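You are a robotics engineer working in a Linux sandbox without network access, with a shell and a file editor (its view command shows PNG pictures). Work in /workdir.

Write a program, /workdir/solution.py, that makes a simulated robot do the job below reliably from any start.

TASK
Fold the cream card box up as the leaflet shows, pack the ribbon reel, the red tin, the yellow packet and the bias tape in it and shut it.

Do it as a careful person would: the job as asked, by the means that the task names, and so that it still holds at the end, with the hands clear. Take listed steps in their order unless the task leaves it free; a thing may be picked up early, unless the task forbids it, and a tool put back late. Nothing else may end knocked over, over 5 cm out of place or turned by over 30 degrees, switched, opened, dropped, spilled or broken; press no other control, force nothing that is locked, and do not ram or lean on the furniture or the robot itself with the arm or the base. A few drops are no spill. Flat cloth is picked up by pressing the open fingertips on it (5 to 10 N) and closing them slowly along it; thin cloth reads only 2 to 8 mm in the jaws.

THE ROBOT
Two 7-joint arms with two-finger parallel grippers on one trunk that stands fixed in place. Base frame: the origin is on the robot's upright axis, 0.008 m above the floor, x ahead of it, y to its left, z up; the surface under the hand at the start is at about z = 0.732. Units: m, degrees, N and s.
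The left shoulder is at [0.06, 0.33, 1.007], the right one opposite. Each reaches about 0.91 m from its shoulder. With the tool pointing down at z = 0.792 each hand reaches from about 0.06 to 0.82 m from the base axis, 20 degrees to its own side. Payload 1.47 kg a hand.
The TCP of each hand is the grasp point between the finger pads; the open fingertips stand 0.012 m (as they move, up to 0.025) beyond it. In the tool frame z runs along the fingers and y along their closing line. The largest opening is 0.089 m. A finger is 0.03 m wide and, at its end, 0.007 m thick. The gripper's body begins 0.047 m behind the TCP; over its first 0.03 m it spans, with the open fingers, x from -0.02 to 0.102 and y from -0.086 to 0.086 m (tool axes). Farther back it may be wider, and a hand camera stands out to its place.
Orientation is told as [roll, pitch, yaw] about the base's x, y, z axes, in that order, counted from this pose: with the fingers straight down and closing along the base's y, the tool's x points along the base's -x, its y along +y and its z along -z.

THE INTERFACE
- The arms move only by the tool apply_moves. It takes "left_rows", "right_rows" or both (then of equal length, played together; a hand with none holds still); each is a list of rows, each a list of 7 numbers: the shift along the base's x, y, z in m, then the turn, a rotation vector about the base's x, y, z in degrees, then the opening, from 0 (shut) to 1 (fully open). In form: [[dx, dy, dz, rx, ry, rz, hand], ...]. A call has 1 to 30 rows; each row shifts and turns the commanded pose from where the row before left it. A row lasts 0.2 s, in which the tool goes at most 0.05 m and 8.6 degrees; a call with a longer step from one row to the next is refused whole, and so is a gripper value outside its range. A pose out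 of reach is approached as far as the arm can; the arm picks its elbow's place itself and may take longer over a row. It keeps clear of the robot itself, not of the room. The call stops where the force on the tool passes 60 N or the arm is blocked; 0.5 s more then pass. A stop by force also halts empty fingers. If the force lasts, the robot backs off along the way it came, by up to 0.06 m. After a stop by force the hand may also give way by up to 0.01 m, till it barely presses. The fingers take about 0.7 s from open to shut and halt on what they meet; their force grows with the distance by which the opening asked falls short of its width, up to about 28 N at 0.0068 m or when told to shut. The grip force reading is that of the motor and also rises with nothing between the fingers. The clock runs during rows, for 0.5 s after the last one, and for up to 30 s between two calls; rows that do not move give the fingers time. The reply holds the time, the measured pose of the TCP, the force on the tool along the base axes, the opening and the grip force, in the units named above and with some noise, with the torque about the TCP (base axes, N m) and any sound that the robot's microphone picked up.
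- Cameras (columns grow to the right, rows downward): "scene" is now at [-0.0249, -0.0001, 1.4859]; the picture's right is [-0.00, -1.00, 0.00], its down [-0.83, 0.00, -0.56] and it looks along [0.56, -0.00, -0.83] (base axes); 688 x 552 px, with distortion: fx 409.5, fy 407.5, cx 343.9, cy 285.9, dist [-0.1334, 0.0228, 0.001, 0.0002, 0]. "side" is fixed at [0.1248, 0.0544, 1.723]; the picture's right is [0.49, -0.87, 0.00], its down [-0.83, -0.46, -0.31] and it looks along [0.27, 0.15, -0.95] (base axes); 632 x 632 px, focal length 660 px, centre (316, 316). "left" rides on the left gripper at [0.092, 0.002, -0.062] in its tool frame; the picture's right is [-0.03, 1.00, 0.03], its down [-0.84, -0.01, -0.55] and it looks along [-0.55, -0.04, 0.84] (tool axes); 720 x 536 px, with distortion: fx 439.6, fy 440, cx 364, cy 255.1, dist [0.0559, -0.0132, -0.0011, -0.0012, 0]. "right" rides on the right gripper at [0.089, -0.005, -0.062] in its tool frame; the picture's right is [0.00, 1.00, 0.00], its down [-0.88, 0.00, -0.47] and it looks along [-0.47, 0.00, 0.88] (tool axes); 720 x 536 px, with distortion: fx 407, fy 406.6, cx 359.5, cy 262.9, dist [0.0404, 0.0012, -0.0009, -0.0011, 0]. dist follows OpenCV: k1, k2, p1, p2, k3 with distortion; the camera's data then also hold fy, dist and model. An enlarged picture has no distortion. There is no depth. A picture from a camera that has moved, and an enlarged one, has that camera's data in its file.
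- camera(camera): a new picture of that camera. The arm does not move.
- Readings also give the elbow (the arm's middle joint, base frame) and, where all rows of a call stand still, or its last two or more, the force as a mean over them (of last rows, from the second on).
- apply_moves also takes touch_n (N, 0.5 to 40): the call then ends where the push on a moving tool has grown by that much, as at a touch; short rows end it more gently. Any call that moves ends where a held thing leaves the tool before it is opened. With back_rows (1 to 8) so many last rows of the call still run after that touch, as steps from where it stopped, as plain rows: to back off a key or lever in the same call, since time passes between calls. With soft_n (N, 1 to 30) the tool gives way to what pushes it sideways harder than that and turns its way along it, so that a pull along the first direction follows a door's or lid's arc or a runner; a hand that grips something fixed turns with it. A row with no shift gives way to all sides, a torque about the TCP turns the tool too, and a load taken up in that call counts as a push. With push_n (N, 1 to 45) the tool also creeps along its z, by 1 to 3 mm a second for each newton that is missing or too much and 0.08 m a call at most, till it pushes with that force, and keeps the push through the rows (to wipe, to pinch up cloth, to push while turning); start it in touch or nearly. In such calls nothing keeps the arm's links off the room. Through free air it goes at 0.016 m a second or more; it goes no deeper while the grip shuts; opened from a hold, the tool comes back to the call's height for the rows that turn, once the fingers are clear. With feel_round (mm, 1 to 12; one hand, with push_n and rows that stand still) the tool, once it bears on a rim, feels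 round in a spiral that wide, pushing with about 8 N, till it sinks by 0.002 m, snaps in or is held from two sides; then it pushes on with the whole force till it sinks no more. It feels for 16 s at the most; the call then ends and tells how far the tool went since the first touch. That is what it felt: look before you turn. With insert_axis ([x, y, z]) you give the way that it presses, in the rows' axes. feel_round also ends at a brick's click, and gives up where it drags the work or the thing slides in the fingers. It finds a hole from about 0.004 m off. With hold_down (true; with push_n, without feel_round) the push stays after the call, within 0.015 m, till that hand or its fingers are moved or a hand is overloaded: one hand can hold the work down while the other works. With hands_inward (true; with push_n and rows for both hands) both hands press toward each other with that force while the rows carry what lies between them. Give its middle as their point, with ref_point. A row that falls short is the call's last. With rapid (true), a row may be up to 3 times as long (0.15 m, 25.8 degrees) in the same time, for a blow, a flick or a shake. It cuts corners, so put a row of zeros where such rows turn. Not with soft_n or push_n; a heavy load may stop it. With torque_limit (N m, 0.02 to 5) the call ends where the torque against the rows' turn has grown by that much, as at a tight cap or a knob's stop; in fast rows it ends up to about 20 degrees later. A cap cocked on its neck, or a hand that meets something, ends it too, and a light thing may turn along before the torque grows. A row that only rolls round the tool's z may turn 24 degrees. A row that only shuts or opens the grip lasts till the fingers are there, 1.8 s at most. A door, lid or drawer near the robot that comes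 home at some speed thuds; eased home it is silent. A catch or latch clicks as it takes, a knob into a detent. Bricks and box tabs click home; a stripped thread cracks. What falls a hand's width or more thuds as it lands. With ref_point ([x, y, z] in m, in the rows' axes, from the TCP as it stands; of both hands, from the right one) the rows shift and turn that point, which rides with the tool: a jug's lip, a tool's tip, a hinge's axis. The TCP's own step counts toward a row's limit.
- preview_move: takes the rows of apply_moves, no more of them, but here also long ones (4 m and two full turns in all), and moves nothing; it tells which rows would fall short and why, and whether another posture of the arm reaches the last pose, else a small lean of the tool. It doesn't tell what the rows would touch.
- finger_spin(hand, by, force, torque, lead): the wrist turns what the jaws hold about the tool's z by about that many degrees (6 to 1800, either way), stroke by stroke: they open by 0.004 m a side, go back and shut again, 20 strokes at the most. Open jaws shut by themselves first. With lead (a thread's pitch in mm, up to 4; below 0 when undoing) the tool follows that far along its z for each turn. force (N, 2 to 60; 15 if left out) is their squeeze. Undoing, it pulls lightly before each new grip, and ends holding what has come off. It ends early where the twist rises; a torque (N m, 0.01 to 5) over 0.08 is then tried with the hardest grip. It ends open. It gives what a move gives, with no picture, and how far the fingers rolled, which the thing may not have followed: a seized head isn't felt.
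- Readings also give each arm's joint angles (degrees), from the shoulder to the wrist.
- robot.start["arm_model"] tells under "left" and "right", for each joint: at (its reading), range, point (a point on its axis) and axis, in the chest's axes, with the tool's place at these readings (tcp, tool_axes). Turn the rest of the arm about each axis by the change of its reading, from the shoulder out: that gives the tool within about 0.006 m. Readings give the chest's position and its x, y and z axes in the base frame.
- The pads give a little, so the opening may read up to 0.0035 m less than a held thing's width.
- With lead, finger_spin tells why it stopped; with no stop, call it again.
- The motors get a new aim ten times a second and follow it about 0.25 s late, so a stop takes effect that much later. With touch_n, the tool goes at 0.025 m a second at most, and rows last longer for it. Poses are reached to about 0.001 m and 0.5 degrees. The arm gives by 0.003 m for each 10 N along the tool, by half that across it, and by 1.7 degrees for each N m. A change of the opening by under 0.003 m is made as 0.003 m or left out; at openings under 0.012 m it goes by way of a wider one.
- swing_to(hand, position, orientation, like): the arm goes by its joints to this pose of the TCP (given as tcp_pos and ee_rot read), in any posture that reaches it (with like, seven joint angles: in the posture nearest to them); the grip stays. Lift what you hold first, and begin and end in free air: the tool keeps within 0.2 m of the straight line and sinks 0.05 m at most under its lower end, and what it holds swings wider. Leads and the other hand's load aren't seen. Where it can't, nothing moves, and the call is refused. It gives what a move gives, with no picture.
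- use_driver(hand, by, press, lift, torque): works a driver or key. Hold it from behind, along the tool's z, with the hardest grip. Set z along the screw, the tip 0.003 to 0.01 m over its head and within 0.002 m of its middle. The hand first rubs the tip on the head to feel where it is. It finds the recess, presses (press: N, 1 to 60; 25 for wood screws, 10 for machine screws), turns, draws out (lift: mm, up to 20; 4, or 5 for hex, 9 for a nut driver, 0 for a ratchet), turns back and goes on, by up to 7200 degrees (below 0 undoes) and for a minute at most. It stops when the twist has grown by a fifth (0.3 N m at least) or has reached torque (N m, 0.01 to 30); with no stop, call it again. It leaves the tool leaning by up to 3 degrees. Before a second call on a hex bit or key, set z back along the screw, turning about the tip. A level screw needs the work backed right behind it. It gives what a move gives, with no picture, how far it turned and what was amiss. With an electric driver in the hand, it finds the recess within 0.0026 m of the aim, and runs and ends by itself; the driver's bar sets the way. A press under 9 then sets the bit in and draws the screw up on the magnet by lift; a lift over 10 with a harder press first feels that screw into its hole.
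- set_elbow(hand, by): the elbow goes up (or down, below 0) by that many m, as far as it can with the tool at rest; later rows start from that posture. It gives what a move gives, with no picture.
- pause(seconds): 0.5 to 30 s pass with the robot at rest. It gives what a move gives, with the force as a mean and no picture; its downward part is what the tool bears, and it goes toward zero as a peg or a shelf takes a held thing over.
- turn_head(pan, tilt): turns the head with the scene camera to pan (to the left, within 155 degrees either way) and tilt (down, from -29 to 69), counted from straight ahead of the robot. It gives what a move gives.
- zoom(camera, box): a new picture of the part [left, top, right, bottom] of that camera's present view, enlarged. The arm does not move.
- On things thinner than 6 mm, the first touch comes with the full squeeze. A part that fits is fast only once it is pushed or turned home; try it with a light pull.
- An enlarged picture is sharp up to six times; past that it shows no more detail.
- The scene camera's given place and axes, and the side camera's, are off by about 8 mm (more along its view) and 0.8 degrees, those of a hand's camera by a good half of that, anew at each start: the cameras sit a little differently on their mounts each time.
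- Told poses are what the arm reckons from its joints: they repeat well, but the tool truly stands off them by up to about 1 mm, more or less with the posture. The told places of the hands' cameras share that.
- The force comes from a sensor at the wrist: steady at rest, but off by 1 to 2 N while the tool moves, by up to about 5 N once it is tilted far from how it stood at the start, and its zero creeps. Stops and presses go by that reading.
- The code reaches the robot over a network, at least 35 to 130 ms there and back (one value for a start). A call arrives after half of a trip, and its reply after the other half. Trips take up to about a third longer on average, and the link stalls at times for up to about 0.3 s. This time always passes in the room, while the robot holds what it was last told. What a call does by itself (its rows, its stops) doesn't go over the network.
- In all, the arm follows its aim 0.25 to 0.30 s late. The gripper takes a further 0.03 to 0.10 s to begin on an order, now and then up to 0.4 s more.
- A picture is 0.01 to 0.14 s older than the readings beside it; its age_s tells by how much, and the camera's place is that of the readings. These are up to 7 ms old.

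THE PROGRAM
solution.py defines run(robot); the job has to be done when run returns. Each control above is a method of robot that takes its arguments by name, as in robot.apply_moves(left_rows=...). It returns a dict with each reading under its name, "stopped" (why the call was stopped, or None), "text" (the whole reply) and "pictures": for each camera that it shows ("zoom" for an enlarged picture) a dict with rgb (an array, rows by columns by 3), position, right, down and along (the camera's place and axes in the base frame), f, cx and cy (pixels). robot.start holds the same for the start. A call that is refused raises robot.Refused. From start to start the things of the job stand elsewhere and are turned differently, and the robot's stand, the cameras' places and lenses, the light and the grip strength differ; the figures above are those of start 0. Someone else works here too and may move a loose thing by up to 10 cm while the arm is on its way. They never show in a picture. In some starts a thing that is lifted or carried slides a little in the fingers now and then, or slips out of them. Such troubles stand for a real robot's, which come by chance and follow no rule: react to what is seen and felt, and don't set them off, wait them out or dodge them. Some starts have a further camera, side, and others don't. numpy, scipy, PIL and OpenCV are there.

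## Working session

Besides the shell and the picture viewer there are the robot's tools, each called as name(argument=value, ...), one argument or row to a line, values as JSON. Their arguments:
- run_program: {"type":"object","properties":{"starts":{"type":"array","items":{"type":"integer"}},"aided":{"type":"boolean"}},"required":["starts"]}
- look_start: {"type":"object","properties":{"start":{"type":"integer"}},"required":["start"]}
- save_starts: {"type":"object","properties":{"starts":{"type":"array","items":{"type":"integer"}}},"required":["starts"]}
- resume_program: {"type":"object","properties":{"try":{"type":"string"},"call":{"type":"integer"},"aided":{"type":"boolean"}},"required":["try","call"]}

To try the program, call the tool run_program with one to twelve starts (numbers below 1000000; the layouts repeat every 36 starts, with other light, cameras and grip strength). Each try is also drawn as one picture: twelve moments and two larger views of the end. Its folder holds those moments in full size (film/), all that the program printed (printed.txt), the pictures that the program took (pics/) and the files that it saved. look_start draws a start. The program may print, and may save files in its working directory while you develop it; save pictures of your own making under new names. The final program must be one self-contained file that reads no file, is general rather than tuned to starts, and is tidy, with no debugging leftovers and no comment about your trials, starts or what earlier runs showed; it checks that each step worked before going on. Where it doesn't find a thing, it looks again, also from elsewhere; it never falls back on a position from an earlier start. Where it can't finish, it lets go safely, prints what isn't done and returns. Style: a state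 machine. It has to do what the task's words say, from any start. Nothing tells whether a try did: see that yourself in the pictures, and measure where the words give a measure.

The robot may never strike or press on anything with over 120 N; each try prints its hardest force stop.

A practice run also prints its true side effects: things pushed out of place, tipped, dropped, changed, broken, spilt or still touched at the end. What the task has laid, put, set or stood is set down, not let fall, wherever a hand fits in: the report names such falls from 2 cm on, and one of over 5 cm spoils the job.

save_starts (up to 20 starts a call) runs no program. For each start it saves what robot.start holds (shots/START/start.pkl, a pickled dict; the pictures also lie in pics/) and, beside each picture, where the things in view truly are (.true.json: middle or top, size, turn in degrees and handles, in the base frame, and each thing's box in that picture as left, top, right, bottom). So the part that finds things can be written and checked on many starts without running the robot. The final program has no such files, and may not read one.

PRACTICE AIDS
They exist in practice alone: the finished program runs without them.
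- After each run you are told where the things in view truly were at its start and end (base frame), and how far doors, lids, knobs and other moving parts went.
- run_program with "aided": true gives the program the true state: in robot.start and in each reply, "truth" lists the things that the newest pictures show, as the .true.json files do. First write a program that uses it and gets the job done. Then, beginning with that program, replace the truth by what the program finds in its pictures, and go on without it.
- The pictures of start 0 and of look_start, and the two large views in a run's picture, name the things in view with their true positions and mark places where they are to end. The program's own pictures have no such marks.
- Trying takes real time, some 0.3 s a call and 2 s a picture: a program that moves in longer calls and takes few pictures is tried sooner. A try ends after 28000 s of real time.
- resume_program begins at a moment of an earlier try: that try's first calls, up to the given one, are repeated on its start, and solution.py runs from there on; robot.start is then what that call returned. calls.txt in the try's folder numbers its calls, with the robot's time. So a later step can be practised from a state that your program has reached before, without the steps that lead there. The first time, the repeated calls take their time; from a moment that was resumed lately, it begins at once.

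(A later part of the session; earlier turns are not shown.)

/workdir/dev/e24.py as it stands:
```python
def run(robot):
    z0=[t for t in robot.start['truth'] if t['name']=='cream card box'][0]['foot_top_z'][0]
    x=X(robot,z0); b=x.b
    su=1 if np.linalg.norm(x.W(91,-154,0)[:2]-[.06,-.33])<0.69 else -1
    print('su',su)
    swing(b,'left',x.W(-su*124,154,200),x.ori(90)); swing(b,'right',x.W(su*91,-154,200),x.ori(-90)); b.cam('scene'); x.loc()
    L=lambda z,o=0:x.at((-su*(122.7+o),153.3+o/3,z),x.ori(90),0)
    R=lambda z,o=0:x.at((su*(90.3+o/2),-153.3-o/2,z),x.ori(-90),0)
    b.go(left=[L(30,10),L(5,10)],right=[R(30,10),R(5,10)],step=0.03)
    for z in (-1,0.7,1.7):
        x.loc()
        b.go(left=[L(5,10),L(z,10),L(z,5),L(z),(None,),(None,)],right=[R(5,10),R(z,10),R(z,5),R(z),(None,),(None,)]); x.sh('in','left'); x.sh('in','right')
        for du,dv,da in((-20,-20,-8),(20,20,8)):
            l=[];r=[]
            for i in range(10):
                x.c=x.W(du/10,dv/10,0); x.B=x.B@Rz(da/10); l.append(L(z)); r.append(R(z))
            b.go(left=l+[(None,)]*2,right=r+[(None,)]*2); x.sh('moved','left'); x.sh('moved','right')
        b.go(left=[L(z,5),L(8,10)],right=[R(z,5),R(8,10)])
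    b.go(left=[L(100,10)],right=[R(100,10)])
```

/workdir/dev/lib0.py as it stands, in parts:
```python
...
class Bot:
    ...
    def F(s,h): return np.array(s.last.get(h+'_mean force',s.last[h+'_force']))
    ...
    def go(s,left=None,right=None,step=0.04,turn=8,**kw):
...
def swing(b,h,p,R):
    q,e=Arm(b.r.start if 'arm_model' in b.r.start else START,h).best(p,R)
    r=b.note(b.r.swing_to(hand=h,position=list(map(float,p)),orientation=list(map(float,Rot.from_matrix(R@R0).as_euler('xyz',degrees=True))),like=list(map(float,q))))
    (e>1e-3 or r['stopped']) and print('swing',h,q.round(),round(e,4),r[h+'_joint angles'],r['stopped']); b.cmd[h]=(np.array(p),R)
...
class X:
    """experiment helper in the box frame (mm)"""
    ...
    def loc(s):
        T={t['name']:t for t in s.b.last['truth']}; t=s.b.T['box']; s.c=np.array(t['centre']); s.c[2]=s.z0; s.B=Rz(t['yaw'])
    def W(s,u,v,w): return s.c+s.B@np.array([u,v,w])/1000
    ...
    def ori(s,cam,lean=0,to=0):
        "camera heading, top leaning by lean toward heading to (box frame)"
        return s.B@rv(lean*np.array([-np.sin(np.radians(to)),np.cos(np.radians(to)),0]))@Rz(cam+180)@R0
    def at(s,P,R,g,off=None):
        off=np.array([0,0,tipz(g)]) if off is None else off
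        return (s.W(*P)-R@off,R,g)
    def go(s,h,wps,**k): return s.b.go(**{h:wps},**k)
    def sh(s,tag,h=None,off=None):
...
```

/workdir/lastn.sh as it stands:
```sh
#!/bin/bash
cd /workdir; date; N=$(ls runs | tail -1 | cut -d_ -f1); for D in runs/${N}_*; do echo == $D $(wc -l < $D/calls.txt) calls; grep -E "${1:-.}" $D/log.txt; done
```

View /workdir/runs/046_start12/film.png

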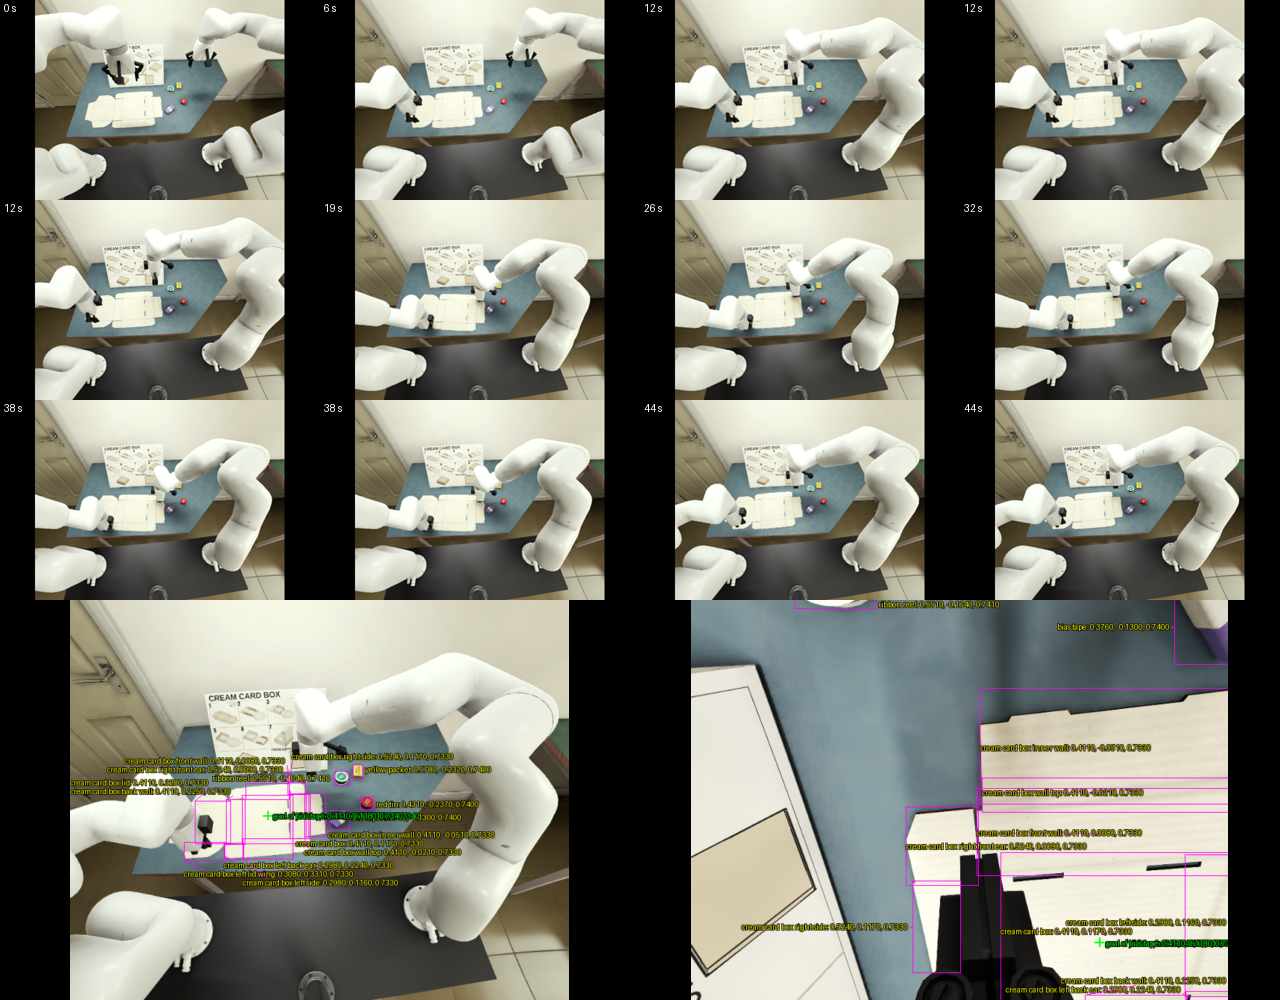

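```bash
cd /workdir && python3 - <<'E'
s=open('dev/e24.py').read()
s=s.replace("for z in (-1,0.7,1.7):","for z in (-3.5,-2.5):").replace("((-20,-20,-8),(20,20,8))","((-20,-20,-8),(20,20,8),(20,-20,8),(-20,20,-8))")
s+='''    for mode in (0,1):
      for i in range(8):
        b.go(left=[(None,None,1)]*5,right=[(None,None,1)]*5)
        G=[0]*8 if mode==0 else [.1,.1,.1,.1,.05,0,0,0]
        r=robot.apply_moves(**{h+'_rows':[[0,0,.02*(1 if i%2==0 else -1),0,0,0,g] for g in G] for h in('left','right')})
        print('shut',mode,r['stopped'],r['left_width'],r['right_width'],r['left_grasp_force']) if r['stopped'] or i==0 else 0
'''
open('dev/e25.py','w').write(s)
E
cat dev/lib0.py dev/e25.py > solution.py
```

```text
(no output)
```

run_program(
  starts=[22,29,12],
  aided=true,
)

```text
start 22: the program ran to its end; ended at 117 s after 49 calls; force stops 0; side effects: none; picture: runs/047_start22/film.png
truly, at the start (base frame, m): cream card box middle [0.445, 0.124, 0.734], turned -7.0 degrees; ribbon reel middle [0.332, -0.173, 0.742], turned -69.0 degrees; cream card box inside top [0.445, 0.126, 0.736], turned -7.0 degrees; red tin middle [0.593, -0.119, 0.741], turned 35.0 degrees; yellow packet middle [0.392, -0.145, 0.741], turned -53.0 degrees; bias tape middle [0.491, -0.148, 0.741], turned -74.0 degrees; cream card box back wall middle [0.457, 0.231, 0.734], turned to -0.0 degrees (shut 90.0, open 0.0); cream card box left side middle [0.332, 0.137, 0.734], turned to -0.0 degrees (shut 90.0, open 0.0); cream card box left back ear middle [0.345, 0.244, 0.734], turned to 0.0 degrees (shut 90.0, open 0.0); cream card box right side middle [0.557, 0.111, 0.734], turned to -0.0 degrees (shut 90.0, open 0.0); cream card box front wall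 middle [0.432, 0.016, 0.734], turned to -0.0 degrees (shut 90.0, open 0.0); cream card box right back ear middle [0.569, 0.218, 0.734], turned to 0.0 degrees (shut 90.0, open 0.0); cream card box wall top middle [0.429, -0.013, 0.734], turned to -0.0 degrees (shut 90.0, open 0.0); cream card box left front ear middle [0.32, 0.03, 0.734], turned to -0.0 degrees (shut 90.0, open 0.0); cream card box lid middle [0.469, 0.334, 0.734], turned to 0.0 degrees (shut 90.0, open 0.0); cream card box right front ear middle [0.545, 0.004, 0.734], turned to -0.0 degrees (shut 90.0, open 0.0)
truly, at the end (base frame, m): cream card box middle [0.446, 0.118, 0.734], turned -7.0 degrees; ribbon reel middle [0.332, -0.173, 0.742], turned -69.0 degrees; cream card box inside top [0.447, 0.12, 0.736], turned -7.0 degrees; red tin middle [0.593, -0.119, 0.741], turned 35.0 degrees; yellow packet middle [0.392, -0.145, 0.741], turned -53.0 degrees; bias tape middle [0.491, -0.148, 0.741], turned -74.0 degrees; cream card box right front ear middle [0.546, -0.002, 0.734], turned to -0.0 degrees (shut 90.0, open 0.0); cream card box left back ear middle [0.347, 0.238, 0.734], turned to 0.0 degrees (shut 90.0, open 0.0); cream card box left lid wing middle [0.37, 0.343, 0.734], turned to -0.0 degrees (shut 90.0, open 0.0); cream card box inner wall middle [0.427, -0.048, 0.734], turned to 0.0 degrees (shut 90.0, open 0.0); cream card box wall top middle [0.43, -0.019, 0.734], turned to 0.0 degrees (shut 90.0, open 0.0); cream card box front wall middle [0.434, 0.011, 0.734], turned to -0.0 degrees (shut 90.0, open 0.0); cream card box lid middle [0.471, 0.328, 0.734], turned to 0.0 degrees (shut 90.0, open 0.0); cream card box back wall middle [0.459, 0.226, 0.734], turned to 0.0 degrees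 (shut 90.0, open 0.0); cream card box right side middle [0.559, 0.105, 0.734], turned to 0.0 degrees (shut 90.0, open 0.0); cream card box left side middle [0.334, 0.131, 0.734], turned to -0.0 degrees (shut 90.0, open 0.0)
truly, parts that move: cream card box back wall turns from 90 (shut) to 0 (open) degrees: -0 at the start, -0 to -0 on the way, 0 at the end; cream card box left side turns from 90 (shut) to 0 (open) degrees: -0 at the start, -0 to -0 on the way, -0 at the end; cream card box left back ear turns from 90 (shut) to 0 (open) degrees: 0 at the start, 0 to 0 on the way, 0 at the end; cream card box right side turns from 90 (shut) to 0 (open) degrees: -0 at the start, -0 to -0 on the way, 0 at the end; cream card box front wall turns from 90 (shut) to 0 (open) degrees: -0 at the start, -0 to -0 on the way, -0 at the end; cream card box right back ear turns from 90 (shut) to 0 (open) degrees: 0 at the start, 0 to 0 on the way, 0 at the end; cream card box wall top turns from 90 (shut) to 0 (open) degrees: -0 at the start, -0 to -0 on the way, 0 at the end; cream card box left front ear turns from 90 (shut) to 0 (open) degrees: -0 at the start, -0 to -0 on the way, -0 at the end

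start 29: the program ran to its end; ended at 116 s after 49 calls; force stops 1, the hardest at 60 N; side effects: none; picture: runs/047_start29/film.png
truly, at the start (base frame, m): cream card box middle [0.409, 0.264, 0.746], turned -11.0 degrees; ribbon reel middle [0.372, -0.101, 0.754], turned -133.0 degrees; cream card box inside top [0.409, 0.266, 0.748], turned -11.0 degrees; red tin middle [0.337, 0.011, 0.753], turned -45.0 degrees; yellow packet middle [0.539, -0.013, 0.753], turned 15.0 degrees; bias tape middle [0.529, -0.127, 0.754], turned -68.0 degrees; cream card box front wall middle [0.389, 0.157, 0.746], turned to -0.0 degrees (shut 90.0, open 0.0); cream card box wall top middle [0.383, 0.128, 0.746], turned to -0.0 degrees (shut 90.0, open 0.0); cream card box right front ear middle [0.5, 0.137, 0.746], turned to -0.0 degrees (shut 90.0, open 0.0); cream card box inner wall middle [0.378, 0.099, 0.746], turned to -0.0 degrees (shut 90.0, open 0.0); cream card box right side middle [0.52, 0.243, 0.746], turned to -0.0 degrees (shut 90.0, open 0.0); cream card box left front ear middle [0.278, 0.179, 0.746], turned to -0.0 degrees (shut 90.0, open 0.0); cream card box left side middle [0.298, 0.285, 0.746], turned to -0.0 degrees (shut 90.0, open 0.0); cream card box back wall middle [0.429, 0.37, 0.746], turned to -0.0 degrees (shut 90.0, open 0.0); cream card box right back ear middle [0.54, 0.349, 0.746], turned to 0.0 degrees (shut 90.0, open 0.0); cream card box left back ear middle [0.318, 0.39, 0.746], turned to 0.0 degrees (shut 90.0, open 0.0)
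truly, at the end (base frame, m): cream card box middle [0.409, 0.261, 0.746], turned -11.0 degrees; ribbon reel middle [0.372, -0.101, 0.754], turned -133.0 degrees; cream card box inside top [0.41, 0.263, 0.748], turned -11.0 degrees; red tin middle [0.337, 0.011, 0.753], turned -45.0 degrees; yellow packet middle [0.539, -0.013, 0.753], turned 15.0 degrees; bias tape middle [0.529, -0.127, 0.754], turned -68.0 degrees; cream card box left back ear middle [0.319, 0.388, 0.746], turned to 0.0 degrees (shut 90.0, open 0.0); cream card box right front ear middle [0.5, 0.134, 0.746], turned to -0.0 degrees (shut 90.0, open 0.0); cream card box left lid wing middle [0.35, 0.491, 0.746], turned to -0.0 degrees (shut 90.0, open 0.0); cream card box inner wall middle [0.378, 0.096, 0.746], turned to 0.0 degrees (shut 90.0, open 0.0); cream card box wall top middle [0.383, 0.125, 0.746], turned to 0.0 degrees (shut 90.0, open 0.0); cream card box front wall middle [0.389, 0.155, 0.746], turned to -0.0 degrees (shut 90.0, open 0.0); cream card box back wall middle [0.43, 0.367, 0.746], turned to 0.0 degrees (shut 90.0, open 0.0); cream card box lid middle [0.45, 0.468, 0.746], turned to -0.0 degrees (shut 90.0, open 0.0); cream card box left side middle [0.298, 0.283, 0.746], turned to -0.0 degrees (shut 90.0, open 0.0); cream card box right side middle [0.521, 0.239, 0.746], turned to 0.0 degrees (shut 90.0, open 0.0)
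truly, parts that move: cream card box front wall turns from 90 (shut) to 0 (open) degrees: -0 at the start, -0 to -0 on the way, -0 at the end; cream card box wall top turns from 90 (shut) to 0 (open) degrees: -0 at the start, -0 to -0 on the way, 0 at the end; cream card box right front ear turns from 90 (shut) to 0 (open) degrees: -0 at the start, -0 to -0 on the way, -0 at the end; cream card box inner wall turns from 90 (shut) to 0 (open) degrees: -0 at the start, -0 to -0 on the way, 0 at the end; cream card box right side turns from 90 (shut) to 0 (open) degrees: -0 at the start, -0 to -0 on the way, 0 at the end; cream card box left front ear turns from 90 (shut) to 0 (open) degrees: -0 at the start, -0 to -0 on the way, -0 at the end; cream card box left side turns from 90 (shut) to 0 (open) degrees: -0 at the start, -0 to -0 on the way, -0 at the end; cream card box back wall turns from 90 (shut) to 0 (open) degrees: -0 at the start, -0 to -0 on the way, 0 at the end

start 12: the program ran to its end; ended at 114 s after 49 calls; force stops 4, the hardest at 103 N; side effects: none; picture: runs/047_start12/film.png
truly, at the start (base frame, m): cream card box middle [0.416, 0.115, 0.733], turned -1.0 degrees; ribbon reel middle [0.551, -0.164, 0.741], turned -68.0 degrees; cream card box inside top [0.416, 0.117, 0.734], turned -1.0 degrees; red tin middle [0.431, -0.237, 0.74], turned -45.0 degrees; yellow packet middle [0.578, -0.232, 0.74], turned -11.0 degrees; bias tape middle [0.377, -0.128, 0.74], turned 127.0 degrees; cream card box left side middle [0.303, 0.118, 0.733], turned to -0.0 degrees (shut 90.0, open 0.0); cream card box front wall middle [0.414, 0.007, 0.733], turned to -0.0 degrees (shut 90.0, open 0.0); cream card box left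 front ear middle [0.301, 0.01, 0.733], turned to -0.0 degrees (shut 90.0, open 0.0); cream card box wall top middle [0.413, -0.023, 0.733], turned to -0.0 degrees (shut 90.0, open 0.0); cream card box back wall middle [0.418, 0.224, 0.733], turned to -0.0 degrees (shut 90.0, open 0.0); cream card box left back ear middle [0.305, 0.225, 0.733], turned to 0.0 degrees (shut 90.0, open 0.0); cream card box right side middle [0.529, 0.113, 0.733], turned to -0.0 degrees (shut 90.0, open 0.0); cream card box inner wall middle [0.413, -0.052, 0.733], turned to -0.0 degrees (shut 90.0, open 0.0); cream card box right front ear middle [0.527, 0.006, 0.733], turned to -0.0 degrees (shut 90.0, open 0.0); cream card box right back ear middle [0.531, 0.221, 0.733], turned to 0.0 degrees (shut 90.0, open 0.0)
truly, at the end (base frame, m): cream card box middle [0.419, 0.11, 0.733], turned -1.0 degrees; ribbon reel middle [0.551, -0.164, 0.741], turned -68.0 degrees; cream card box inside top [0.419, 0.111, 0.734], turned -1.0 degrees; red tin middle [0.431, -0.237, 0.74], turned -45.0 degrees; yellow packet middle [0.578, -0.232, 0.74], turned -11.0 degrees; bias tape middle [0.382, -0.145, 0.74], turned 116.0 degrees; cream card box right front ear middle [0.531, 0.001, 0.733], turned to -0.0 degrees (shut 90.0, open 0.0); cream card box left back ear middle [0.308, 0.218, 0.733], turned to 0.0 degrees (shut 90.0, open 0.0); cream card box left lid wing middle [0.319, 0.325, 0.733], turned to -0.0 degrees (shut 90.0, open 0.0); cream card box inner wall middle [0.417, -0.058, 0.733], turned to 0.0 degrees (shut 90.0, open 0.0); cream card box wall top middle [0.417, -0.029, 0.733], turned to 0.0 degrees (shut 90.0, open 0.0); cream card box front wall middle [0.418, 0.001, 0.733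], turned to -0.0 degrees (shut 90.0, open 0.0); cream card box back wall middle [0.421, 0.218, 0.733], turned to 0.0 degrees (shut 90.0, open 0.0); cream card box lid middle [0.422, 0.321, 0.733], turned to -0.0 degrees (shut 90.0, open 0.0); cream card box right side middle [0.532, 0.108, 0.733], turned to 0.0 degrees (shut 90.0, open 0.0); cream card box left side middle [0.306, 0.111, 0.733], turned to 0.0 degrees (shut 90.0, open 0.0)
truly, parts that move: cream card box left side turns from 90 (shut) to 0 (open) degrees: -0 at the start, -0 to -0 on the way, 0 at the end; cream card box front wall turns from 90 (shut) to 0 (open) degrees: -0 at the start, -0 to -0 on the way, -0 at the end; cream card box left front ear turns from 90 (shut) to 0 (open) degrees: -0 at the start, -0 to -0 on the way, -0 at the end; cream card box wall top turns from 90 (shut) to 0 (open) degrees: -0 at the start, -0 to -0 on the way, 0 at the end; cream card box back wall turns from 90 (shut) to 0 (open) degrees: -0 at the start, -0 to -0 on the way, 0 at the end; cream card box left back ear turns from 90 (shut) to 0 (open) degrees: 0 at the start, 0 to 0 on the way, 0 at the end; cream card box right side turns from 90 (shut) to 0 (open) degrees: -0 at the start, -0 to -0 on the way, 0 at the end; cream card box inner wall turns from 90 (shut) to 0 (open) degrees: -0 at the start, -0 to -0 on the way, 0 at the end
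```

```bash
cd /workdir && ./lastn.sh 'su|moved|TEXT|shut' | cut -c1-130
```

```text
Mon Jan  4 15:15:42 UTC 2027
== runs/047_start12 49 calls
su 1
  TEXT stopped in row 5 (left hand): the force on the tool passed its limit at 103 N (the readings are from after the stop); the c
  TEXT stopped in row 3 (left hand): the force on the tool passed its limit at 89 N (the readings are from after the stop); the co
moved [-125.8 156.5 0.3] F[-1.38 0.39 5.8 ] box [17. 20. 2.] -2 0
moved [ 129.7 -121.2 0.5] F[ 0.05 -0.3 0.2 ]
moved [-121.8 152.8 0.1] F[-1.95 -1.29 11.58] box [-2. -1. 2.] -1 0
moved [ 90.1 -154.7 0.4] F[-3.97 -4.44 10.39]
moved [-122.6 156.1 0.1] F[-1.46 8.58 13.98] box [-3. 3. 2.] 7 0
moved [ 88.8 -151.2 0.4] F[-5.46 0.81 9.58]
moved [-120.6 151.5 0.3] F[-1.31 -6.11 10.63] box [ 3. -2. 2.] 0 0
moved [ 95. -154.8 0.4] F[ 3.78 -1.23 6.67]
  TEXT stopped in row 4 (left hand): the force on the tool passed its limit at 60 N (the readings are from after the stop); the co
  TEXT stopped in row 3 (left hand): the force on the tool passed its limit at 85 N (the readings are from after the stop); the co
moved [-126.9 156.9 0.2] F[-1.68 -0.27 3.1 ] box [14. 21. 2.] -2 0
moved [ 129.2 -122.6 0.4] F[-0.85 -1.05 1.7 ]
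moved [-120.5 152.3 0.3] F[-1.56 -1.54 7.83] box [-0. -1. 2.] -1 0
moved [ 91.2 -153.8 0.2] F[-3.2 -4.3 8.7]
moved [-121.3 154.6 0.3] F[-0.46 7.23 9.88] box [-1. 2. 2.] 7 0
moved [ 90.7 -151.2 0.5] F[-3.73 0.46 7.85]
moved [-121. 151.7 0.3] F[-1.97 -4.97 8.76] box [ 2. -1. 2.] 0 0
moved [ 94.9 -153.8 0.5] F[ 3.24 -1.3 6.02]
shut 0 None 0.0 0.0 22.5
shut 1 None 0.0 0.0 21.1
== runs/047_start22 49 calls
su 1
moved [-120.9 154.1 -0.3] F[-0.33 1.57 7.01] box [2. 3. 1.] -14 0
moved [ 91.8 -152.2 -0.6] F[0.99 0.68 4.13]
moved [-120.2 152.6 -0.4] F[-0.29 -1.22 9.37] box [-1. -1. 1.] -7 0
moved [ 90.4 -153.9 -0.7] F[-0.87 -1.75 5.41]
moved [-120.6 154.7 -0. ] F[0.46 3.63 9.37] box [-2. 0. 1.] 0 0
moved [ 89.5 -152.5 -0.9] F[-1.76 -0.03 5.25]
moved [-121.1 152.8 -0.1] F[-0.03 -2.82 9.15] box [ 1. -2. 1.] -7 0
moved [ 91.1 -153.5 -0.7] F[ 1.09 -1.37 4.53]
moved [-121.7 154.1 -0.2] F[-0.78 2.08 5.19] box [-0. 3. 1.] -14 0
moved [ 90.3 -153. -0.5] F[1.3 0.25 3.64]
moved [-121.8 153.4 -0. ] F[ 0.2 -0.17 6.44] box [-3. -1. 1.] -8 0
moved [ 89. -154. -1.] F[-1.3 -1.4 5.35]
moved [-121.8 154.5 -0.3] F[0.47 2.7 6.98] box [-4. 1. 1.] 0 0
moved [ 89.1 -153.3 -0.9] F[-1.78 -0.22 4.83]
moved [-122.1 152.8 -0.3] F[ 0.1 -2.04 7.07] box [ 0. -2. 1.] -7 0
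moved [ 90.5 -153.8 -0.7] F[ 1.01 -1.3 3.9 ]
shut 0 None 0.0 0.0 22.9
shut 1 None 0.0 0.0 20.0
== runs/047_start29 49 calls
su 1
  TEXT stopped in row 4 (left hand): the force on the tool passed its limit at 60 N (the readings are from after the stop); the co
moved [-121.4 156. -0.1] F[-2.74 1.81 8.1 ] box [-0. 5. 1.] -19 0
moved [ 92. -152.7 -0.6] F[3.03 1.05 5.05]
moved [-120.6 153.8 -0.1] F[ 0.12 -1.92 7.81] box [-1. 0. 1.] -11 0
moved [ 88.8 -154.4 -0.9] F[-3.44 -4.99 9.1 ]
moved [-120.1 156. -0.3] F[-2.52 6.28 9.93] box [-1. 3. 1.] -3 0
moved [ 88.8 -152.1 -0.9] F[-4.05 0.55 7.29]
moved [-121.4 152.7 0.1] F[-1.67 -7.83 13.47] box [ 3. -2. 1.] -10 0
moved [ 94.6 -154.6 -0.8] F[ 3.88 -1.05 6.25]
moved [-121.1 156.2 -0. ] F[-1.88 2.22 5.38] box [-1. 3. 1.] -19 0
moved [ 90.5 -152.9 -0.9] F[2.16 0.13 2.5 ]
moved [-120.6 154.4 -0.2] F[ 0.58 -2.06 5.6 ] box [-0. 1. 1.] -11 0
moved [ 90.3 -152.9 -0.8] F[-1.37 -2.48 3.8 ]
moved [-120.3 155. -0.1] F[-0.19 4.08 5.52] box [-1. 2. 1.] -3 0
moved [ 90.6 -152.7 -0.8] F[-1.62 -0.69 3.19]
moved [-121.4 153.3 -0.2] F[-1.04 -6.6 11.07] box [-1. 0. 1.] -11 0
moved [ 90.3 -153.3 -0.9] F[ 2.02 -0.78 2.37]
shut 0 None 0.0 0.0 22.8
shut 1 None 0.0 0.0 22.7
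```

```bash
cd /workdir
cat > dev/e26.py <<'E'
def run(robot):
    z0=[t for t in robot.start['truth'] if t['name']=='cream card box'][0]['foot_top_z'][0]
    x=X(robot,z0); b=x.b; h='left'
    swing(b,'left',x.W(-134,320,100),x.ori(90))
    for g in (0,1):
        L=lambda z,o=0:x.at((-134,325+o,z),x.ori(90),g)
        x.go(h,[L(30)]*5+[L(6)])
        for sp in (1.5,3,5,8):
            r=x.go(h,[L(-3),(None,),(None,)],step=sp/1000); print('land',g,sp*5,b.F(h),(r['stopped'] or '')[-60:])
            x.go(h,[L(13),(None,)])
        for tn in (2,5):
            r=x.go(h,[L(-6)],step=.002,touch_n=tn); x.sh('touch %g %s'%(tn,r['stopped']),h)
            x.go(h,[L(5),(None,)])
        for sp in (1.5,3,5,8):
            x.go(h,[L(-2.5),(None,),(None,)],step=.001)
            r=x.go(h,[L(-2.5,24),L(-2.5,0)],step=sp/1000); print('slide',g,sp*5,b.F(h),(r['stopped'] or '')[-60:])
        x.go(h,[L(30)])
E
cat dev/lib0.py dev/e26.py > solution.py
```

```text
(no output)
```

run_program(
  starts=[12],
  aided=true,
)

```text
start 12: the program ran to its end; ended at 92 s after 47 calls; force stops 0; side effects: none; picture: runs/048_start12/film.png
truly, at the start (base frame, m): cream card box middle [0.416, 0.115, 0.733], turned -1.0 degrees; ribbon reel middle [0.551, -0.164, 0.741], turned -68.0 degrees; cream card box inside top [0.416, 0.117, 0.734], turned -1.0 degrees; red tin middle [0.431, -0.237, 0.74], turned -45.0 degrees; yellow packet middle [0.578, -0.232, 0.74], turned -11.0 degrees; bias tape middle [0.377, -0.128, 0.74], turned 127.0 degrees; cream card box left side middle [0.303, 0.118, 0.733], turned to -0.0 degrees (shut 90.0, open 0.0); cream card box front wall middle [0.414, 0.007, 0.733], turned to -0.0 degrees (shut 90.0, open 0.0);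 cream card box left front ear middle [0.301, 0.01, 0.733], turned to -0.0 degrees (shut 90.0, open 0.0); cream card box wall top middle [0.413, -0.023, 0.733], turned to -0.0 degrees (shut 90.0, open 0.0); cream card box back wall middle [0.418, 0.224, 0.733], turned to -0.0 degrees (shut 90.0, open 0.0); cream card box left back ear middle [0.305, 0.225, 0.733], turned to 0.0 degrees (shut 90.0, open 0.0); cream card box right side middle [0.529, 0.113, 0.733], turned to -0.0 degrees (shut 90.0, open 0.0); cream card box inner wall middle [0.413, -0.052, 0.733], turned to -0.0 degrees (shut 90.0, open 0.0); cream card box right front ear middle [0.527, 0.006, 0.733], turned to -0.0 degrees (shut 90.0, open 0.0); cream card box right back ear middle [0.531, 0.221, 0.733], turned to 0.0 degrees (shut 90.0, open 0.0)
truly, at the end (base frame, m): cream card box middle [0.416, 0.115, 0.733], turned -1.0 degrees; ribbon reel middle [0.551, -0.164, 0.741], turned -68.0 degrees; cream card box inside top [0.416, 0.117, 0.734], turned -1.0 degrees; red tin middle [0.431, -0.237, 0.74], turned -45.0 degrees; yellow packet middle [0.578, -0.232, 0.74], turned -11.0 degrees; bias tape middle [0.377, -0.128, 0.74], turned 127.0 degrees; cream card box left lid wing middle [0.318, 0.332, 0.733], turned to 0.0 degrees (shut 90.0, open 0.0); cream card box lid flap middle [0.422, 0.425, 0.733], turned to 0.0 degrees (shut 90.0, open 0.0); cream card box lid middle [0.42, 0.327, 0.733], turned to 0.0 degrees (shut 90.0, open 0.0); cream card box left back ear middle [0.305, 0.225, 0.733], turned to 0.0 degrees (shut 90.0, open 0.0); cream card box back wall middle [0.418, 0.224, 0.733], turned to -0.0 degrees (shut 90.0, open 0.0); cream card box right lid wing middle [0.523, 0.328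, 0.733], turned to 0.0 degrees (shut 90.0, open 0.0); cream card box left side middle [0.303, 0.118, 0.733], turned to -0.0 degrees (shut 90.0, open 0.0); cream card box right back ear middle [0.531, 0.221, 0.733], turned to 0.0 degrees (shut 90.0, open 0.0); cream card box inner wall middle [0.413, -0.052, 0.733], turned to -0.0 degrees (shut 90.0, open 0.0); cream card box wall top middle [0.413, -0.023, 0.733], turned to -0.0 degrees (shut 90.0, open 0.0)
truly, parts that move: cream card box left side turns from 90 (shut) to 0 (open) degrees: -0 at the start, -0 to -0 on the way, -0 at the end; cream card box front wall turns from 90 (shut) to 0 (open) degrees: -0 at the start, -0 to -0 on the way, -0 at the end; cream card box left front ear turns from 90 (shut) to 0 (open) degrees: -0 at the start, -0 to -0 on the way, -0 at the end; cream card box wall top turns from 90 (shut) to 0 (open) degrees: -0 at the start, -0 to -0 on the way, -0 at the end; cream card box back wall turns from 90 (shut) to 0 (open) degrees: -0 at the start, -0 to -0 on the way, -0 at the end; cream card box left back ear turns from 90 (shut) to 0 (open) degrees: 0 at the start, 0 to 0 on the way, 0 at the end; cream card box right side turns from 90 (shut) to 0 (open) degrees: -0 at the start, -0 to -0 on the way, -0 at the end; cream card box inner wall turns from 90 (shut) to 0 (open) degrees: -0 at the start, -0 to -0 on the way, -0 at the end
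```

```bash
cd /workdir && ./lastn.sh | cut -c1-200
```

```text
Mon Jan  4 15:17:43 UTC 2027
== runs/048_start12 47 calls
land 0 7.5 [-3.2  -1.23  9.57] 
land 0 15 [-3.3  -1.17  9.57] 
land 0 25 [-2.31 -0.84  9.97] 
land 0 40 [-2.05 -0.63  8.84] 
touch 2 stopped in row 9 (left hand): the force on the tool changed by as much as was asked; the commanded pose now lies on the row's line, as far along as the tool got [-134.2 324.8 0.3] F[-1. -0.02 
touch 5 stopped in row 5 (left hand): the force on the tool changed by as much as was asked; the commanded pose now lies on the row's line, as far along as the tool got [-133.5 325.8 0.4] F[-0.1 -0. 0
slide 0 7.5 [-0.1  3.9  5.9] 
slide 0 15 [-0.9  4.2  7.1] 
slide 0 25 [-0.9  4.4  7.4] 
slide 0 40 [-1.7  4.9  8.5] 
land 1 7.5 [-2.39 -1.57  8.41] 
land 1 15 [-2.94  0.79  8.53] 
land 1 25 [-3.11 -0.8   8.32] 
land 1 40 [-3.88 -0.91 10.39] 
touch 2 stopped in row 9 (left hand): the force on the tool changed by as much as was asked; the commanded pose now lies on the row's line, as far along as the tool got [-133.7 324.5 0.5] F[ 0.1 -0.1 
touch 5 stopped in row 4 (left hand): the force on the tool changed by as much as was asked; the commanded pose now lies on the row's line, as far along as the tool got [-134.9 324.5 0.6] F[-0.2 0.1 -
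slide 1 7.5 [-0.5  3.9  7.1] 
slide 1 15 [-0.5  4.2  6.8] 
slide 1 25 [-0.2  4.1  7. ] 
slide 1 40 [-0.9  4.1  7.8] 
```

```bash
cd /workdir && cat > dev/e26.py <<'E'
def run(robot):
    z0=[t for t in robot.start['truth'] if t['name']=='cream card box'][0]['foot_top_z'][0]
    x=X(robot,z0); b=x.b; h='left'
    swing(b,'left',x.W(-134,400,100),x.ori(90))
    for g,cam,lean in ((0,90,0),(0,0,0),(1,90,3),(1,0,3)):
        L=lambda z,o=0:x.at((-140+o,390,z+lean*.8),x.ori(cam,lean,cam+90),g)
        x.go(h,[L(30)]*5+[L(6)])
        for sp in (1.5,3,5):
          for o in (15,0):
            x.go(h,[L(-2.5,15-o),(None,),(None,)],step=.001)
            r=x.go(h,[L(-2.5,o)],step=sp/1000); print('slide',g,cam,o,sp*5,b.F(h),(r['stopped'] or '')[:80])
        x.go(h,[L(30)])
E
cat dev/lib0.py dev/e26.py > solution.py
```

```text
(no output)
```

run_program(
  starts=[12],
  aided=true,
)

```text
start 12: the program ran to its end; ended at 103 s after 57 calls; force stops 0; side effects: none; picture: runs/049_start12/film.png
truly, at the start (base frame, m): cream card box middle [0.416, 0.115, 0.733], turned -1.0 degrees; ribbon reel middle [0.551, -0.164, 0.741], turned -68.0 degrees; cream card box inside top [0.416, 0.117, 0.734], turned -1.0 degrees; red tin middle [0.431, -0.237, 0.74], turned -45.0 degrees; yellow packet middle [0.578, -0.232, 0.74], turned -11.0 degrees; bias tape middle [0.377, -0.128, 0.74], turned 127.0 degrees; cream card box left side middle [0.303, 0.118, 0.733], turned to -0.0 degrees (shut 90.0, open 0.0); cream card box front wall middle [0.414, 0.007, 0.733], turned to -0.0 degrees (shut 90.0, open 0.0); cream card box left front ear middle [0.301, 0.01, 0.733], turned to -0.0 degrees (shut 90.0, open 0.0); cream card box wall top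 middle [0.413, -0.023, 0.733], turned to -0.0 degrees (shut 90.0, open 0.0); cream card box back wall middle [0.418, 0.224, 0.733], turned to -0.0 degrees (shut 90.0, open 0.0); cream card box left back ear middle [0.305, 0.225, 0.733], turned to 0.0 degrees (shut 90.0, open 0.0); cream card box right side middle [0.529, 0.113, 0.733], turned to -0.0 degrees (shut 90.0, open 0.0); cream card box inner wall middle [0.413, -0.052, 0.733], turned to -0.0 degrees (shut 90.0, open 0.0); cream card box right front ear middle [0.527, 0.006, 0.733], turned to -0.0 degrees (shut 90.0, open 0.0); cream card box right back ear middle [0.531, 0.221, 0.733], turned to 0.0 degrees (shut 90.0, open 0.0)
truly, at the end (base frame, m): cream card box middle [0.416, 0.115, 0.733], turned -1.0 degrees; ribbon reel middle [0.551, -0.164, 0.741], turned -68.0 degrees; cream card box inside top [0.416, 0.117, 0.734], turned -1.0 degrees; red tin middle [0.431, -0.237, 0.74], turned -45.0 degrees; yellow packet middle [0.578, -0.232, 0.74], turned -11.0 degrees; bias tape middle [0.377, -0.128, 0.74], turned 127.0 degrees; cream card box lid flap middle [0.422, 0.425, 0.733], turned to 0.0 degrees (shut 90.0, open 0.0); cream card box left lid wing middle [0.318, 0.332, 0.733], turned to 0.0 degrees (shut 90.0, open 0.0); cream card box lid middle [0.42, 0.327, 0.733], turned to 0.0 degrees (shut 90.0, open 0.0); cream card box left back ear middle [0.305, 0.225, 0.733], turned to 0.0 degrees (shut 90.0, open 0.0); cream card box right lid wing middle [0.523, 0.328, 0.733], turned to 0.0 degrees (shut 90.0, open 0.0); cream card box back wall middle [0.418, 0.224, 0.733], turned to -0.0 degrees (shut 90.0, open 0.0); cream card box inner wall middle [0.413, -0.052, 0.733], turned to -0.0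 degrees (shut 90.0, open 0.0); cream card box right back ear middle [0.531, 0.221, 0.733], turned to 0.0 degrees (shut 90.0, open 0.0); cream card box left side middle [0.303, 0.118, 0.733], turned to -0.0 degrees (shut 90.0, open 0.0); cream card box wall top middle [0.413, -0.023, 0.733], turned to -0.0 degrees (shut 90.0, open 0.0)
truly, parts that move: cream card box left side turns from 90 (shut) to 0 (open) degrees: -0 at the start, -0 to -0 on the way, -0 at the end; cream card box front wall turns from 90 (shut) to 0 (open) degrees: -0 at the start, -0 to -0 on the way, -0 at the end; cream card box left front ear turns from 90 (shut) to 0 (open) degrees: -0 at the start, -0 to -0 on the way, -0 at the end; cream card box wall top turns from 90 (shut) to 0 (open) degrees: -0 at the start, -0 to -0 on the way, -0 at the end; cream card box back wall turns from 90 (shut) to 0 (open) degrees: -0 at the start, -0 to -0 on the way, -0 at the end; cream card box left back ear turns from 90 (shut) to 0 (open) degrees: 0 at the start, 0 to 0 on the way, 0 at the end; cream card box right side turns from 90 (shut) to 0 (open) degrees: -0 at the start, -0 to -0 on the way, -0 at the end; cream card box inner wall turns from 90 (shut) to 0 (open) degrees: -0 at the start, -0 to -0 on the way, -0 at the end
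```

```bash
cd /workdir && ./lastn.sh slide | cut -c1-200
```

```text
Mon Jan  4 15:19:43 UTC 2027
== runs/049_start12 57 calls
slide 0 90 15 7.5 [-4.5  0.4  7.3] 
slide 0 90 0 7.5 [ 2.4 -0.1  3.7] 
slide 0 90 15 15 [-4.3  1.   6.7] 
slide 0 90 0 15 [ 2.3 -0.9  3.9] 
slide 0 90 15 25 [-4.4  0.2  6.9] 
slide 0 90 0 25 [ 1.8 -1.   4.7] 
slide 0 0 15 7.5 [-4.3  0.4  7.2] 
slide 0 0 0 7.5 [ 2.5 -0.2  4. ] 
slide 0 0 15 15 [-4.  -0.6  7.7] 
slide 0 0 0 15 [ 2.2 -0.2  4. ] 
slide 0 0 15 25 [-4.4  0.7  7.1] 
slide 0 0 0 25 [ 2.4 -0.1  4.3] 
slide 1 90 15 7.5 [-19.6   3.3   7.6] 
slide 1 90 0 7.5 [-0.2 -0.1 -0.1] 
slide 1 90 15 15 [-20.5   6.7   6.1] 
slide 1 90 0 15 [-0.2 -0.1  0. ] 
slide 1 90 15 25 [-20.3   5.8   6.7] 
slide 1 90 0 25 [-0.3 -0.1 -0.2] 
slide 1 0 15 7.5 [ 0.  -0.3 -0.3] 
slide 1 0 0 7.5 [-0.1  0.  -0.3] 
slide 1 0 15 15 [-0.2 -0.1 -0.2] 
slide 1 0 0 15 [-0.3 -0.3  0. ] 
slide 1 0 15 25 [ 0.  -0.3 -0.2] 
slide 1 0 0 25 [ 0.1 -0.2  0. ] 
```

```bash
cd /workdir && cat > dev/e26.py <<'E'
def run(robot):
    z0=[t for t in robot.start['truth'] if t['name']=='cream card box'][0]['foot_top_z'][0]
    x=X(robot,z0); b=x.b; h='left'
    swing(b,'left',x.W(-134,154,100),x.ori(90))
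    for mode,v in (('free-landslide',350),('card-landslide',153.3),('card-slide',153.3),('card-slow',153.3)):
        L=lambda z,o=0:x.at((-(122.7+o),v+o/3,z),x.ori(90),0)
        x.go(h,[L(30,10)]*5)
        for z in (-1,-2,-2.5,-3,-3.5):
            b.cam('scene'); x.loc(); x.go(h,[L(5,10)])
            if 'land' in mode: r=x.go(h,[L(5,10),L(z,10),L(z,5),L(z),(None,),(None,)])
            else:
                x.go(h,[L(z,10),(None,)],step=.002); r=x.go(h,[L(z,-2),(None,)],step=.005 if mode=='card-slide' else .0015)
            x.sh('R %s %s'%(mode,(r['stopped'] or '')[11:18]+(r['stopped'] or '')[68:80]),h)
            x.go(h,[L(z,8),L(8,10)],step=.003)
        x.go(h,[L(30,10)])
E
cat dev/lib0.py dev/e26.py > solution.py
```

```text
(no output)
```

run_program(
  starts=[12],
  aided=true,
)

```text
start 12: the program ran to its end; ended at 120 s after 99 calls; force stops 17, the hardest at 111 N; side effects: none; picture: runs/050_start12/film.png
truly, at the start (base frame, m): cream card box middle [0.416, 0.115, 0.733], turned -1.0 degrees; ribbon reel middle [0.551, -0.164, 0.741], turned -68.0 degrees; cream card box inside top [0.416, 0.117, 0.734], turned -1.0 degrees; red tin middle [0.431, -0.237, 0.74], turned -45.0 degrees; yellow packet middle [0.578, -0.232, 0.74], turned -11.0 degrees; bias tape middle [0.377, -0.128, 0.74], turned 127.0 degrees; cream card box left side middle [0.303, 0.118, 0.733], turned to -0.0 degrees (shut 90.0, open 0.0); cream card box front wall middle [0.414, 0.007, 0.733], turned to -0.0 degrees (shut 90.0, open 0.0); cream card box left front ear middle [0.301, 0.01, 0.733], turned to -0.0 degrees (shut 90.0, open 0.0); cream card box wall top middle [0.413, -0.023, 0.733], turned to -0.0 degrees (shut 90.0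, open 0.0); cream card box back wall middle [0.418, 0.224, 0.733], turned to -0.0 degrees (shut 90.0, open 0.0); cream card box left back ear middle [0.305, 0.225, 0.733], turned to 0.0 degrees (shut 90.0, open 0.0); cream card box right side middle [0.529, 0.113, 0.733], turned to -0.0 degrees (shut 90.0, open 0.0); cream card box inner wall middle [0.413, -0.052, 0.733], turned to -0.0 degrees (shut 90.0, open 0.0); cream card box right front ear middle [0.527, 0.006, 0.733], turned to -0.0 degrees (shut 90.0, open 0.0); cream card box right back ear middle [0.531, 0.221, 0.733], turned to 0.0 degrees (shut 90.0, open 0.0)
truly, at the end (base frame, m): cream card box middle [0.417, 0.115, 0.733], turned -1.0 degrees; ribbon reel middle [0.551, -0.164, 0.741], turned -68.0 degrees; cream card box inside top [0.417, 0.116, 0.734], turned -1.0 degrees; red tin middle [0.431, -0.237, 0.74], turned -45.0 degrees; yellow packet middle [0.578, -0.232, 0.74], turned -11.0 degrees; bias tape middle [0.377, -0.128, 0.74], turned 127.0 degrees; cream card box left back ear middle [0.306, 0.224, 0.733], turned to -0.0 degrees (shut 90.0, open 0.0); cream card box left lid wing middle [0.318, 0.331, 0.733], turned to 0.0 degrees (shut 90.0, open 0.0); cream card box back wall middle [0.419, 0.223, 0.733], turned to -0.0 degrees (shut 90.0, open 0.0); cream card box lid middle [0.42, 0.326, 0.733], turned to 0.0 degrees (shut 90.0, open 0.0); cream card box left side middle [0.304, 0.116, 0.733], turned to -0.0 degrees (shut 90.0, open 0.0); cream card box lid flap middle [0.422, 0.424, 0.733], turned to 0.0 degrees (shut 90.0, open 0.0); cream card box right lid wing middle [0.523, 0.327, 0.733], turned to 0.0 degrees (shut 90.0, open 0.0); cream card box right back ear middle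 [0.531, 0.22, 0.733], turned to 0.0 degrees (shut 90.0, open 0.0); cream card box left front ear middle [0.302, 0.009, 0.733], turned to 0.0 degrees (shut 90.0, open 0.0); cream card box right side middle [0.53, 0.113, 0.733], turned to -0.0 degrees (shut 90.0, open 0.0)
truly, parts that move: cream card box left side turns from 90 (shut) to 0 (open) degrees: -0 at the start, -0 to -0 on the way, -0 at the end; cream card box front wall turns from 90 (shut) to 0 (open) degrees: -0 at the start, -0 to -0 on the way, -0 at the end; cream card box left front ear turns from 90 (shut) to 0 (open) degrees: -0 at the start, -0 to -0 on the way, 0 at the end; cream card box wall top turns from 90 (shut) to 0 (open) degrees: -0 at the start, -0 to -0 on the way, -0 at the end; cream card box back wall turns from 90 (shut) to 0 (open) degrees: -0 at the start, -0 to -0 on the way, -0 at the end; cream card box left back ear turns from 90 (shut) to 0 (open) degrees: 0 at the start, 0 to 0 on the way, -0 at the end; cream card box right side turns from 90 (shut) to 0 (open) degrees: -0 at the start, -0 to -0 on the way, -0 at the end; cream card box inner wall turns from 90 (shut) to 0 (open) degrees: -0 at the start, -0 to -0 on the way, -0 at the end
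```

```bash
cd /workdir && ./lastn.sh '^R|TEXT' | cut -c1-120
```

```text
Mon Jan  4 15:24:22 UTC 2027
== runs/050_start12 99 calls
R free-landslide [-122.5 349.6 0.2] F[-1.16 0.43 3.1 ] box [0. 0. 2.] -1 0
  TEXT stopped in row 6 (left hand): the force on the tool passed its limit at 60 N (the readings are from after the sto
R free-landslide row 6 ( at 60 N (th [-124.9 350. 0.2] F[-6.2 0.21 14.42]
  TEXT stopped in row 5 (left hand): the force on the tool passed its limit at 60 N (the readings are from after the sto
R free-landslide row 5 ( at 60 N (th [-127.4 351.1 0.2] F[-0.2 0.2 -0.1]
  TEXT stopped in row 4 (left hand): the force on the tool passed its limit at 60 N (the readings are from after the sto
R free-landslide row 4 ( at 60 N (th [-133.5 353.2 0.4] F[-0.2 0.1 -0.1]
  TEXT stopped in row 4 (left hand): the force on the tool passed its limit at 60 N (the readings are from after the sto
R free-landslide row 4 ( at 60 N (th [-132.5 353.4 0.2] F[-0.49 -0.41 2.6 ]
  TEXT stopped in row 4 (left hand): the force on the tool passed its limit at 60 N (the readings are from after the sto
R card-landslide row 4 ( at 60 N (th [-129.8 155.8 0.2] F[0.2 0. 0.6]
  TEXT stopped in row 4 (left hand): the force on the tool passed its limit at 60 N (the readings are from after the sto
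R card-landslide row 4 ( at 60 N (th [-133.4 157.1 0.4] F[-0.3 0.09 0.4 ]
  TEXT stopped in row 4 (left hand): the force on the tool passed its limit at 60 N (the readings are from after the sto
R card-landslide row 4 ( at 60 N (th [-132.2 156.4 0.6] F[-0.3 -0.11 0.3 ]
  TEXT stopped in row 4 (left hand): the force on the tool passed its limit at 97 N (the readings are from after the sto
R card-landslide row 4 ( at 97 N (th [-133.6 156.7 0.2] F[-0.5 -0.01 -0.2 ]
  TEXT stopped in row 4 (left hand): the force on the tool passed its limit at 88 N (the readings are from after the sto
R card-landslide row 4 ( at 88 N (th [-133.4 156.5 0.2] F[-0.3 -0.01 0.2 ]
R card-slide [-120.4 152.3 0.3] F[-1.81 0.57 4.1 ] box [1. 0. 2.] -1 0
  TEXT stopped in row 3 (left hand): the force on the tool passed its limit at 67 N (the readings are from after the sto
R card-slide row 3 ( at 67 N (th [-125.8 155.1 0.3] F[-0. 0.2 0.6] box [0. 0. 2.] -1 0
  TEXT stopped in row 3 (left hand): the force on the tool passed its limit at 80 N (the readings are from after the sto
R card-slide row 3 ( at 80 N (th [-130. 155.9 0.3] F[-0.61 0.39 1.9 ]
  TEXT stopped in row 4 (left hand): the force on the tool passed its limit at 95 N (the readings are from after the sto
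R card-slide row 4 ( at 95 N (th [-125.4 154.4 0.3] F[ 0.61 -0.29 0.5 ]
  TEXT stopped in row 3 (left hand): the force on the tool passed its limit at 103 N (the readings are from after the st
R card-slide row 3 ( at 103 N (t [-129.4 155.7 0.3] F[-0.4 -0.01 0.2 ]
R card-slow [-122.8 153. 0.4] F[-2.4 -0.04 4.7 ]
  TEXT stopped in row 5 (left hand): the force on the tool passed its limit at 68 N (the readings are from after the sto
R card-slow row 5 ( at 68 N (th [-131.9 155.8 0.4] F[0.19 0.6 1.6 ]
  TEXT stopped in row 6 (left hand): the force on the tool passed its limit at 68 N (the readings are from after the sto
R card-slow row 6 ( at 68 N (th [-126.4 155.1 0.4] F[ 0.7 -0.09 0.8 ]
  TEXT stopped in row 5 (left hand): the force on the tool passed its limit at 65 N (the readings are from after the sto
R card-slow row 5 ( at 65 N (th [-129.2 155.1 0.2] F[ 0.3 0.01 -0.2 ]
  TEXT stopped in row 6 (left hand): the force on the tool passed its limit at 111 N (the readings are from after the st
R card-slow row 6 ( at 111 N (t [-127.1 155.6 0.5] F[ 0.4 -0.09 -0.3 ]
```

```bash
cd /workdir
cat > dev/e26.py <<'E'
def run(robot):
    z0=[t for t in robot.start['truth'] if t['name']=='cream card box'][0]['foot_top_z'][0]
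    x=X(robot,z0); b=x.b; h='left'
    swing(b,'left',x.W(-134,154,100),x.ori(90))
    for mode,v,u in (('side',38,-141),('wing',238,-129)):
        R=x.ori(90,3,180); off=np.array([0,-0.0445*np.sign(R[:,1]@x.B[:,0]),0.012])
        L=lambda z,o=0:x.at((u-o,v+o/3,z),R,1,off)
        x.go(h,[L(30,10)]*5)
        for z in (0,-.5,-1,-1.5,-2,-3):
            x.go(h,[L(5,10)])
            x.go(h,[L(z,10),(None,)],step=.002); r=x.go(h,[L(z,0),(None,)],step=.003,touch_n=15)
            x.sh('R %s %s %s'%(mode,z,(r['stopped'] or '')[11:80]),h,off)
            x.go(h,[L(8,0)],step=.003)
            if r['stopped']: break
        x.go(h,[L(30,10)])
E
cat dev/lib0.py dev/e26.py > solution.py
```

```text
(no output)
```

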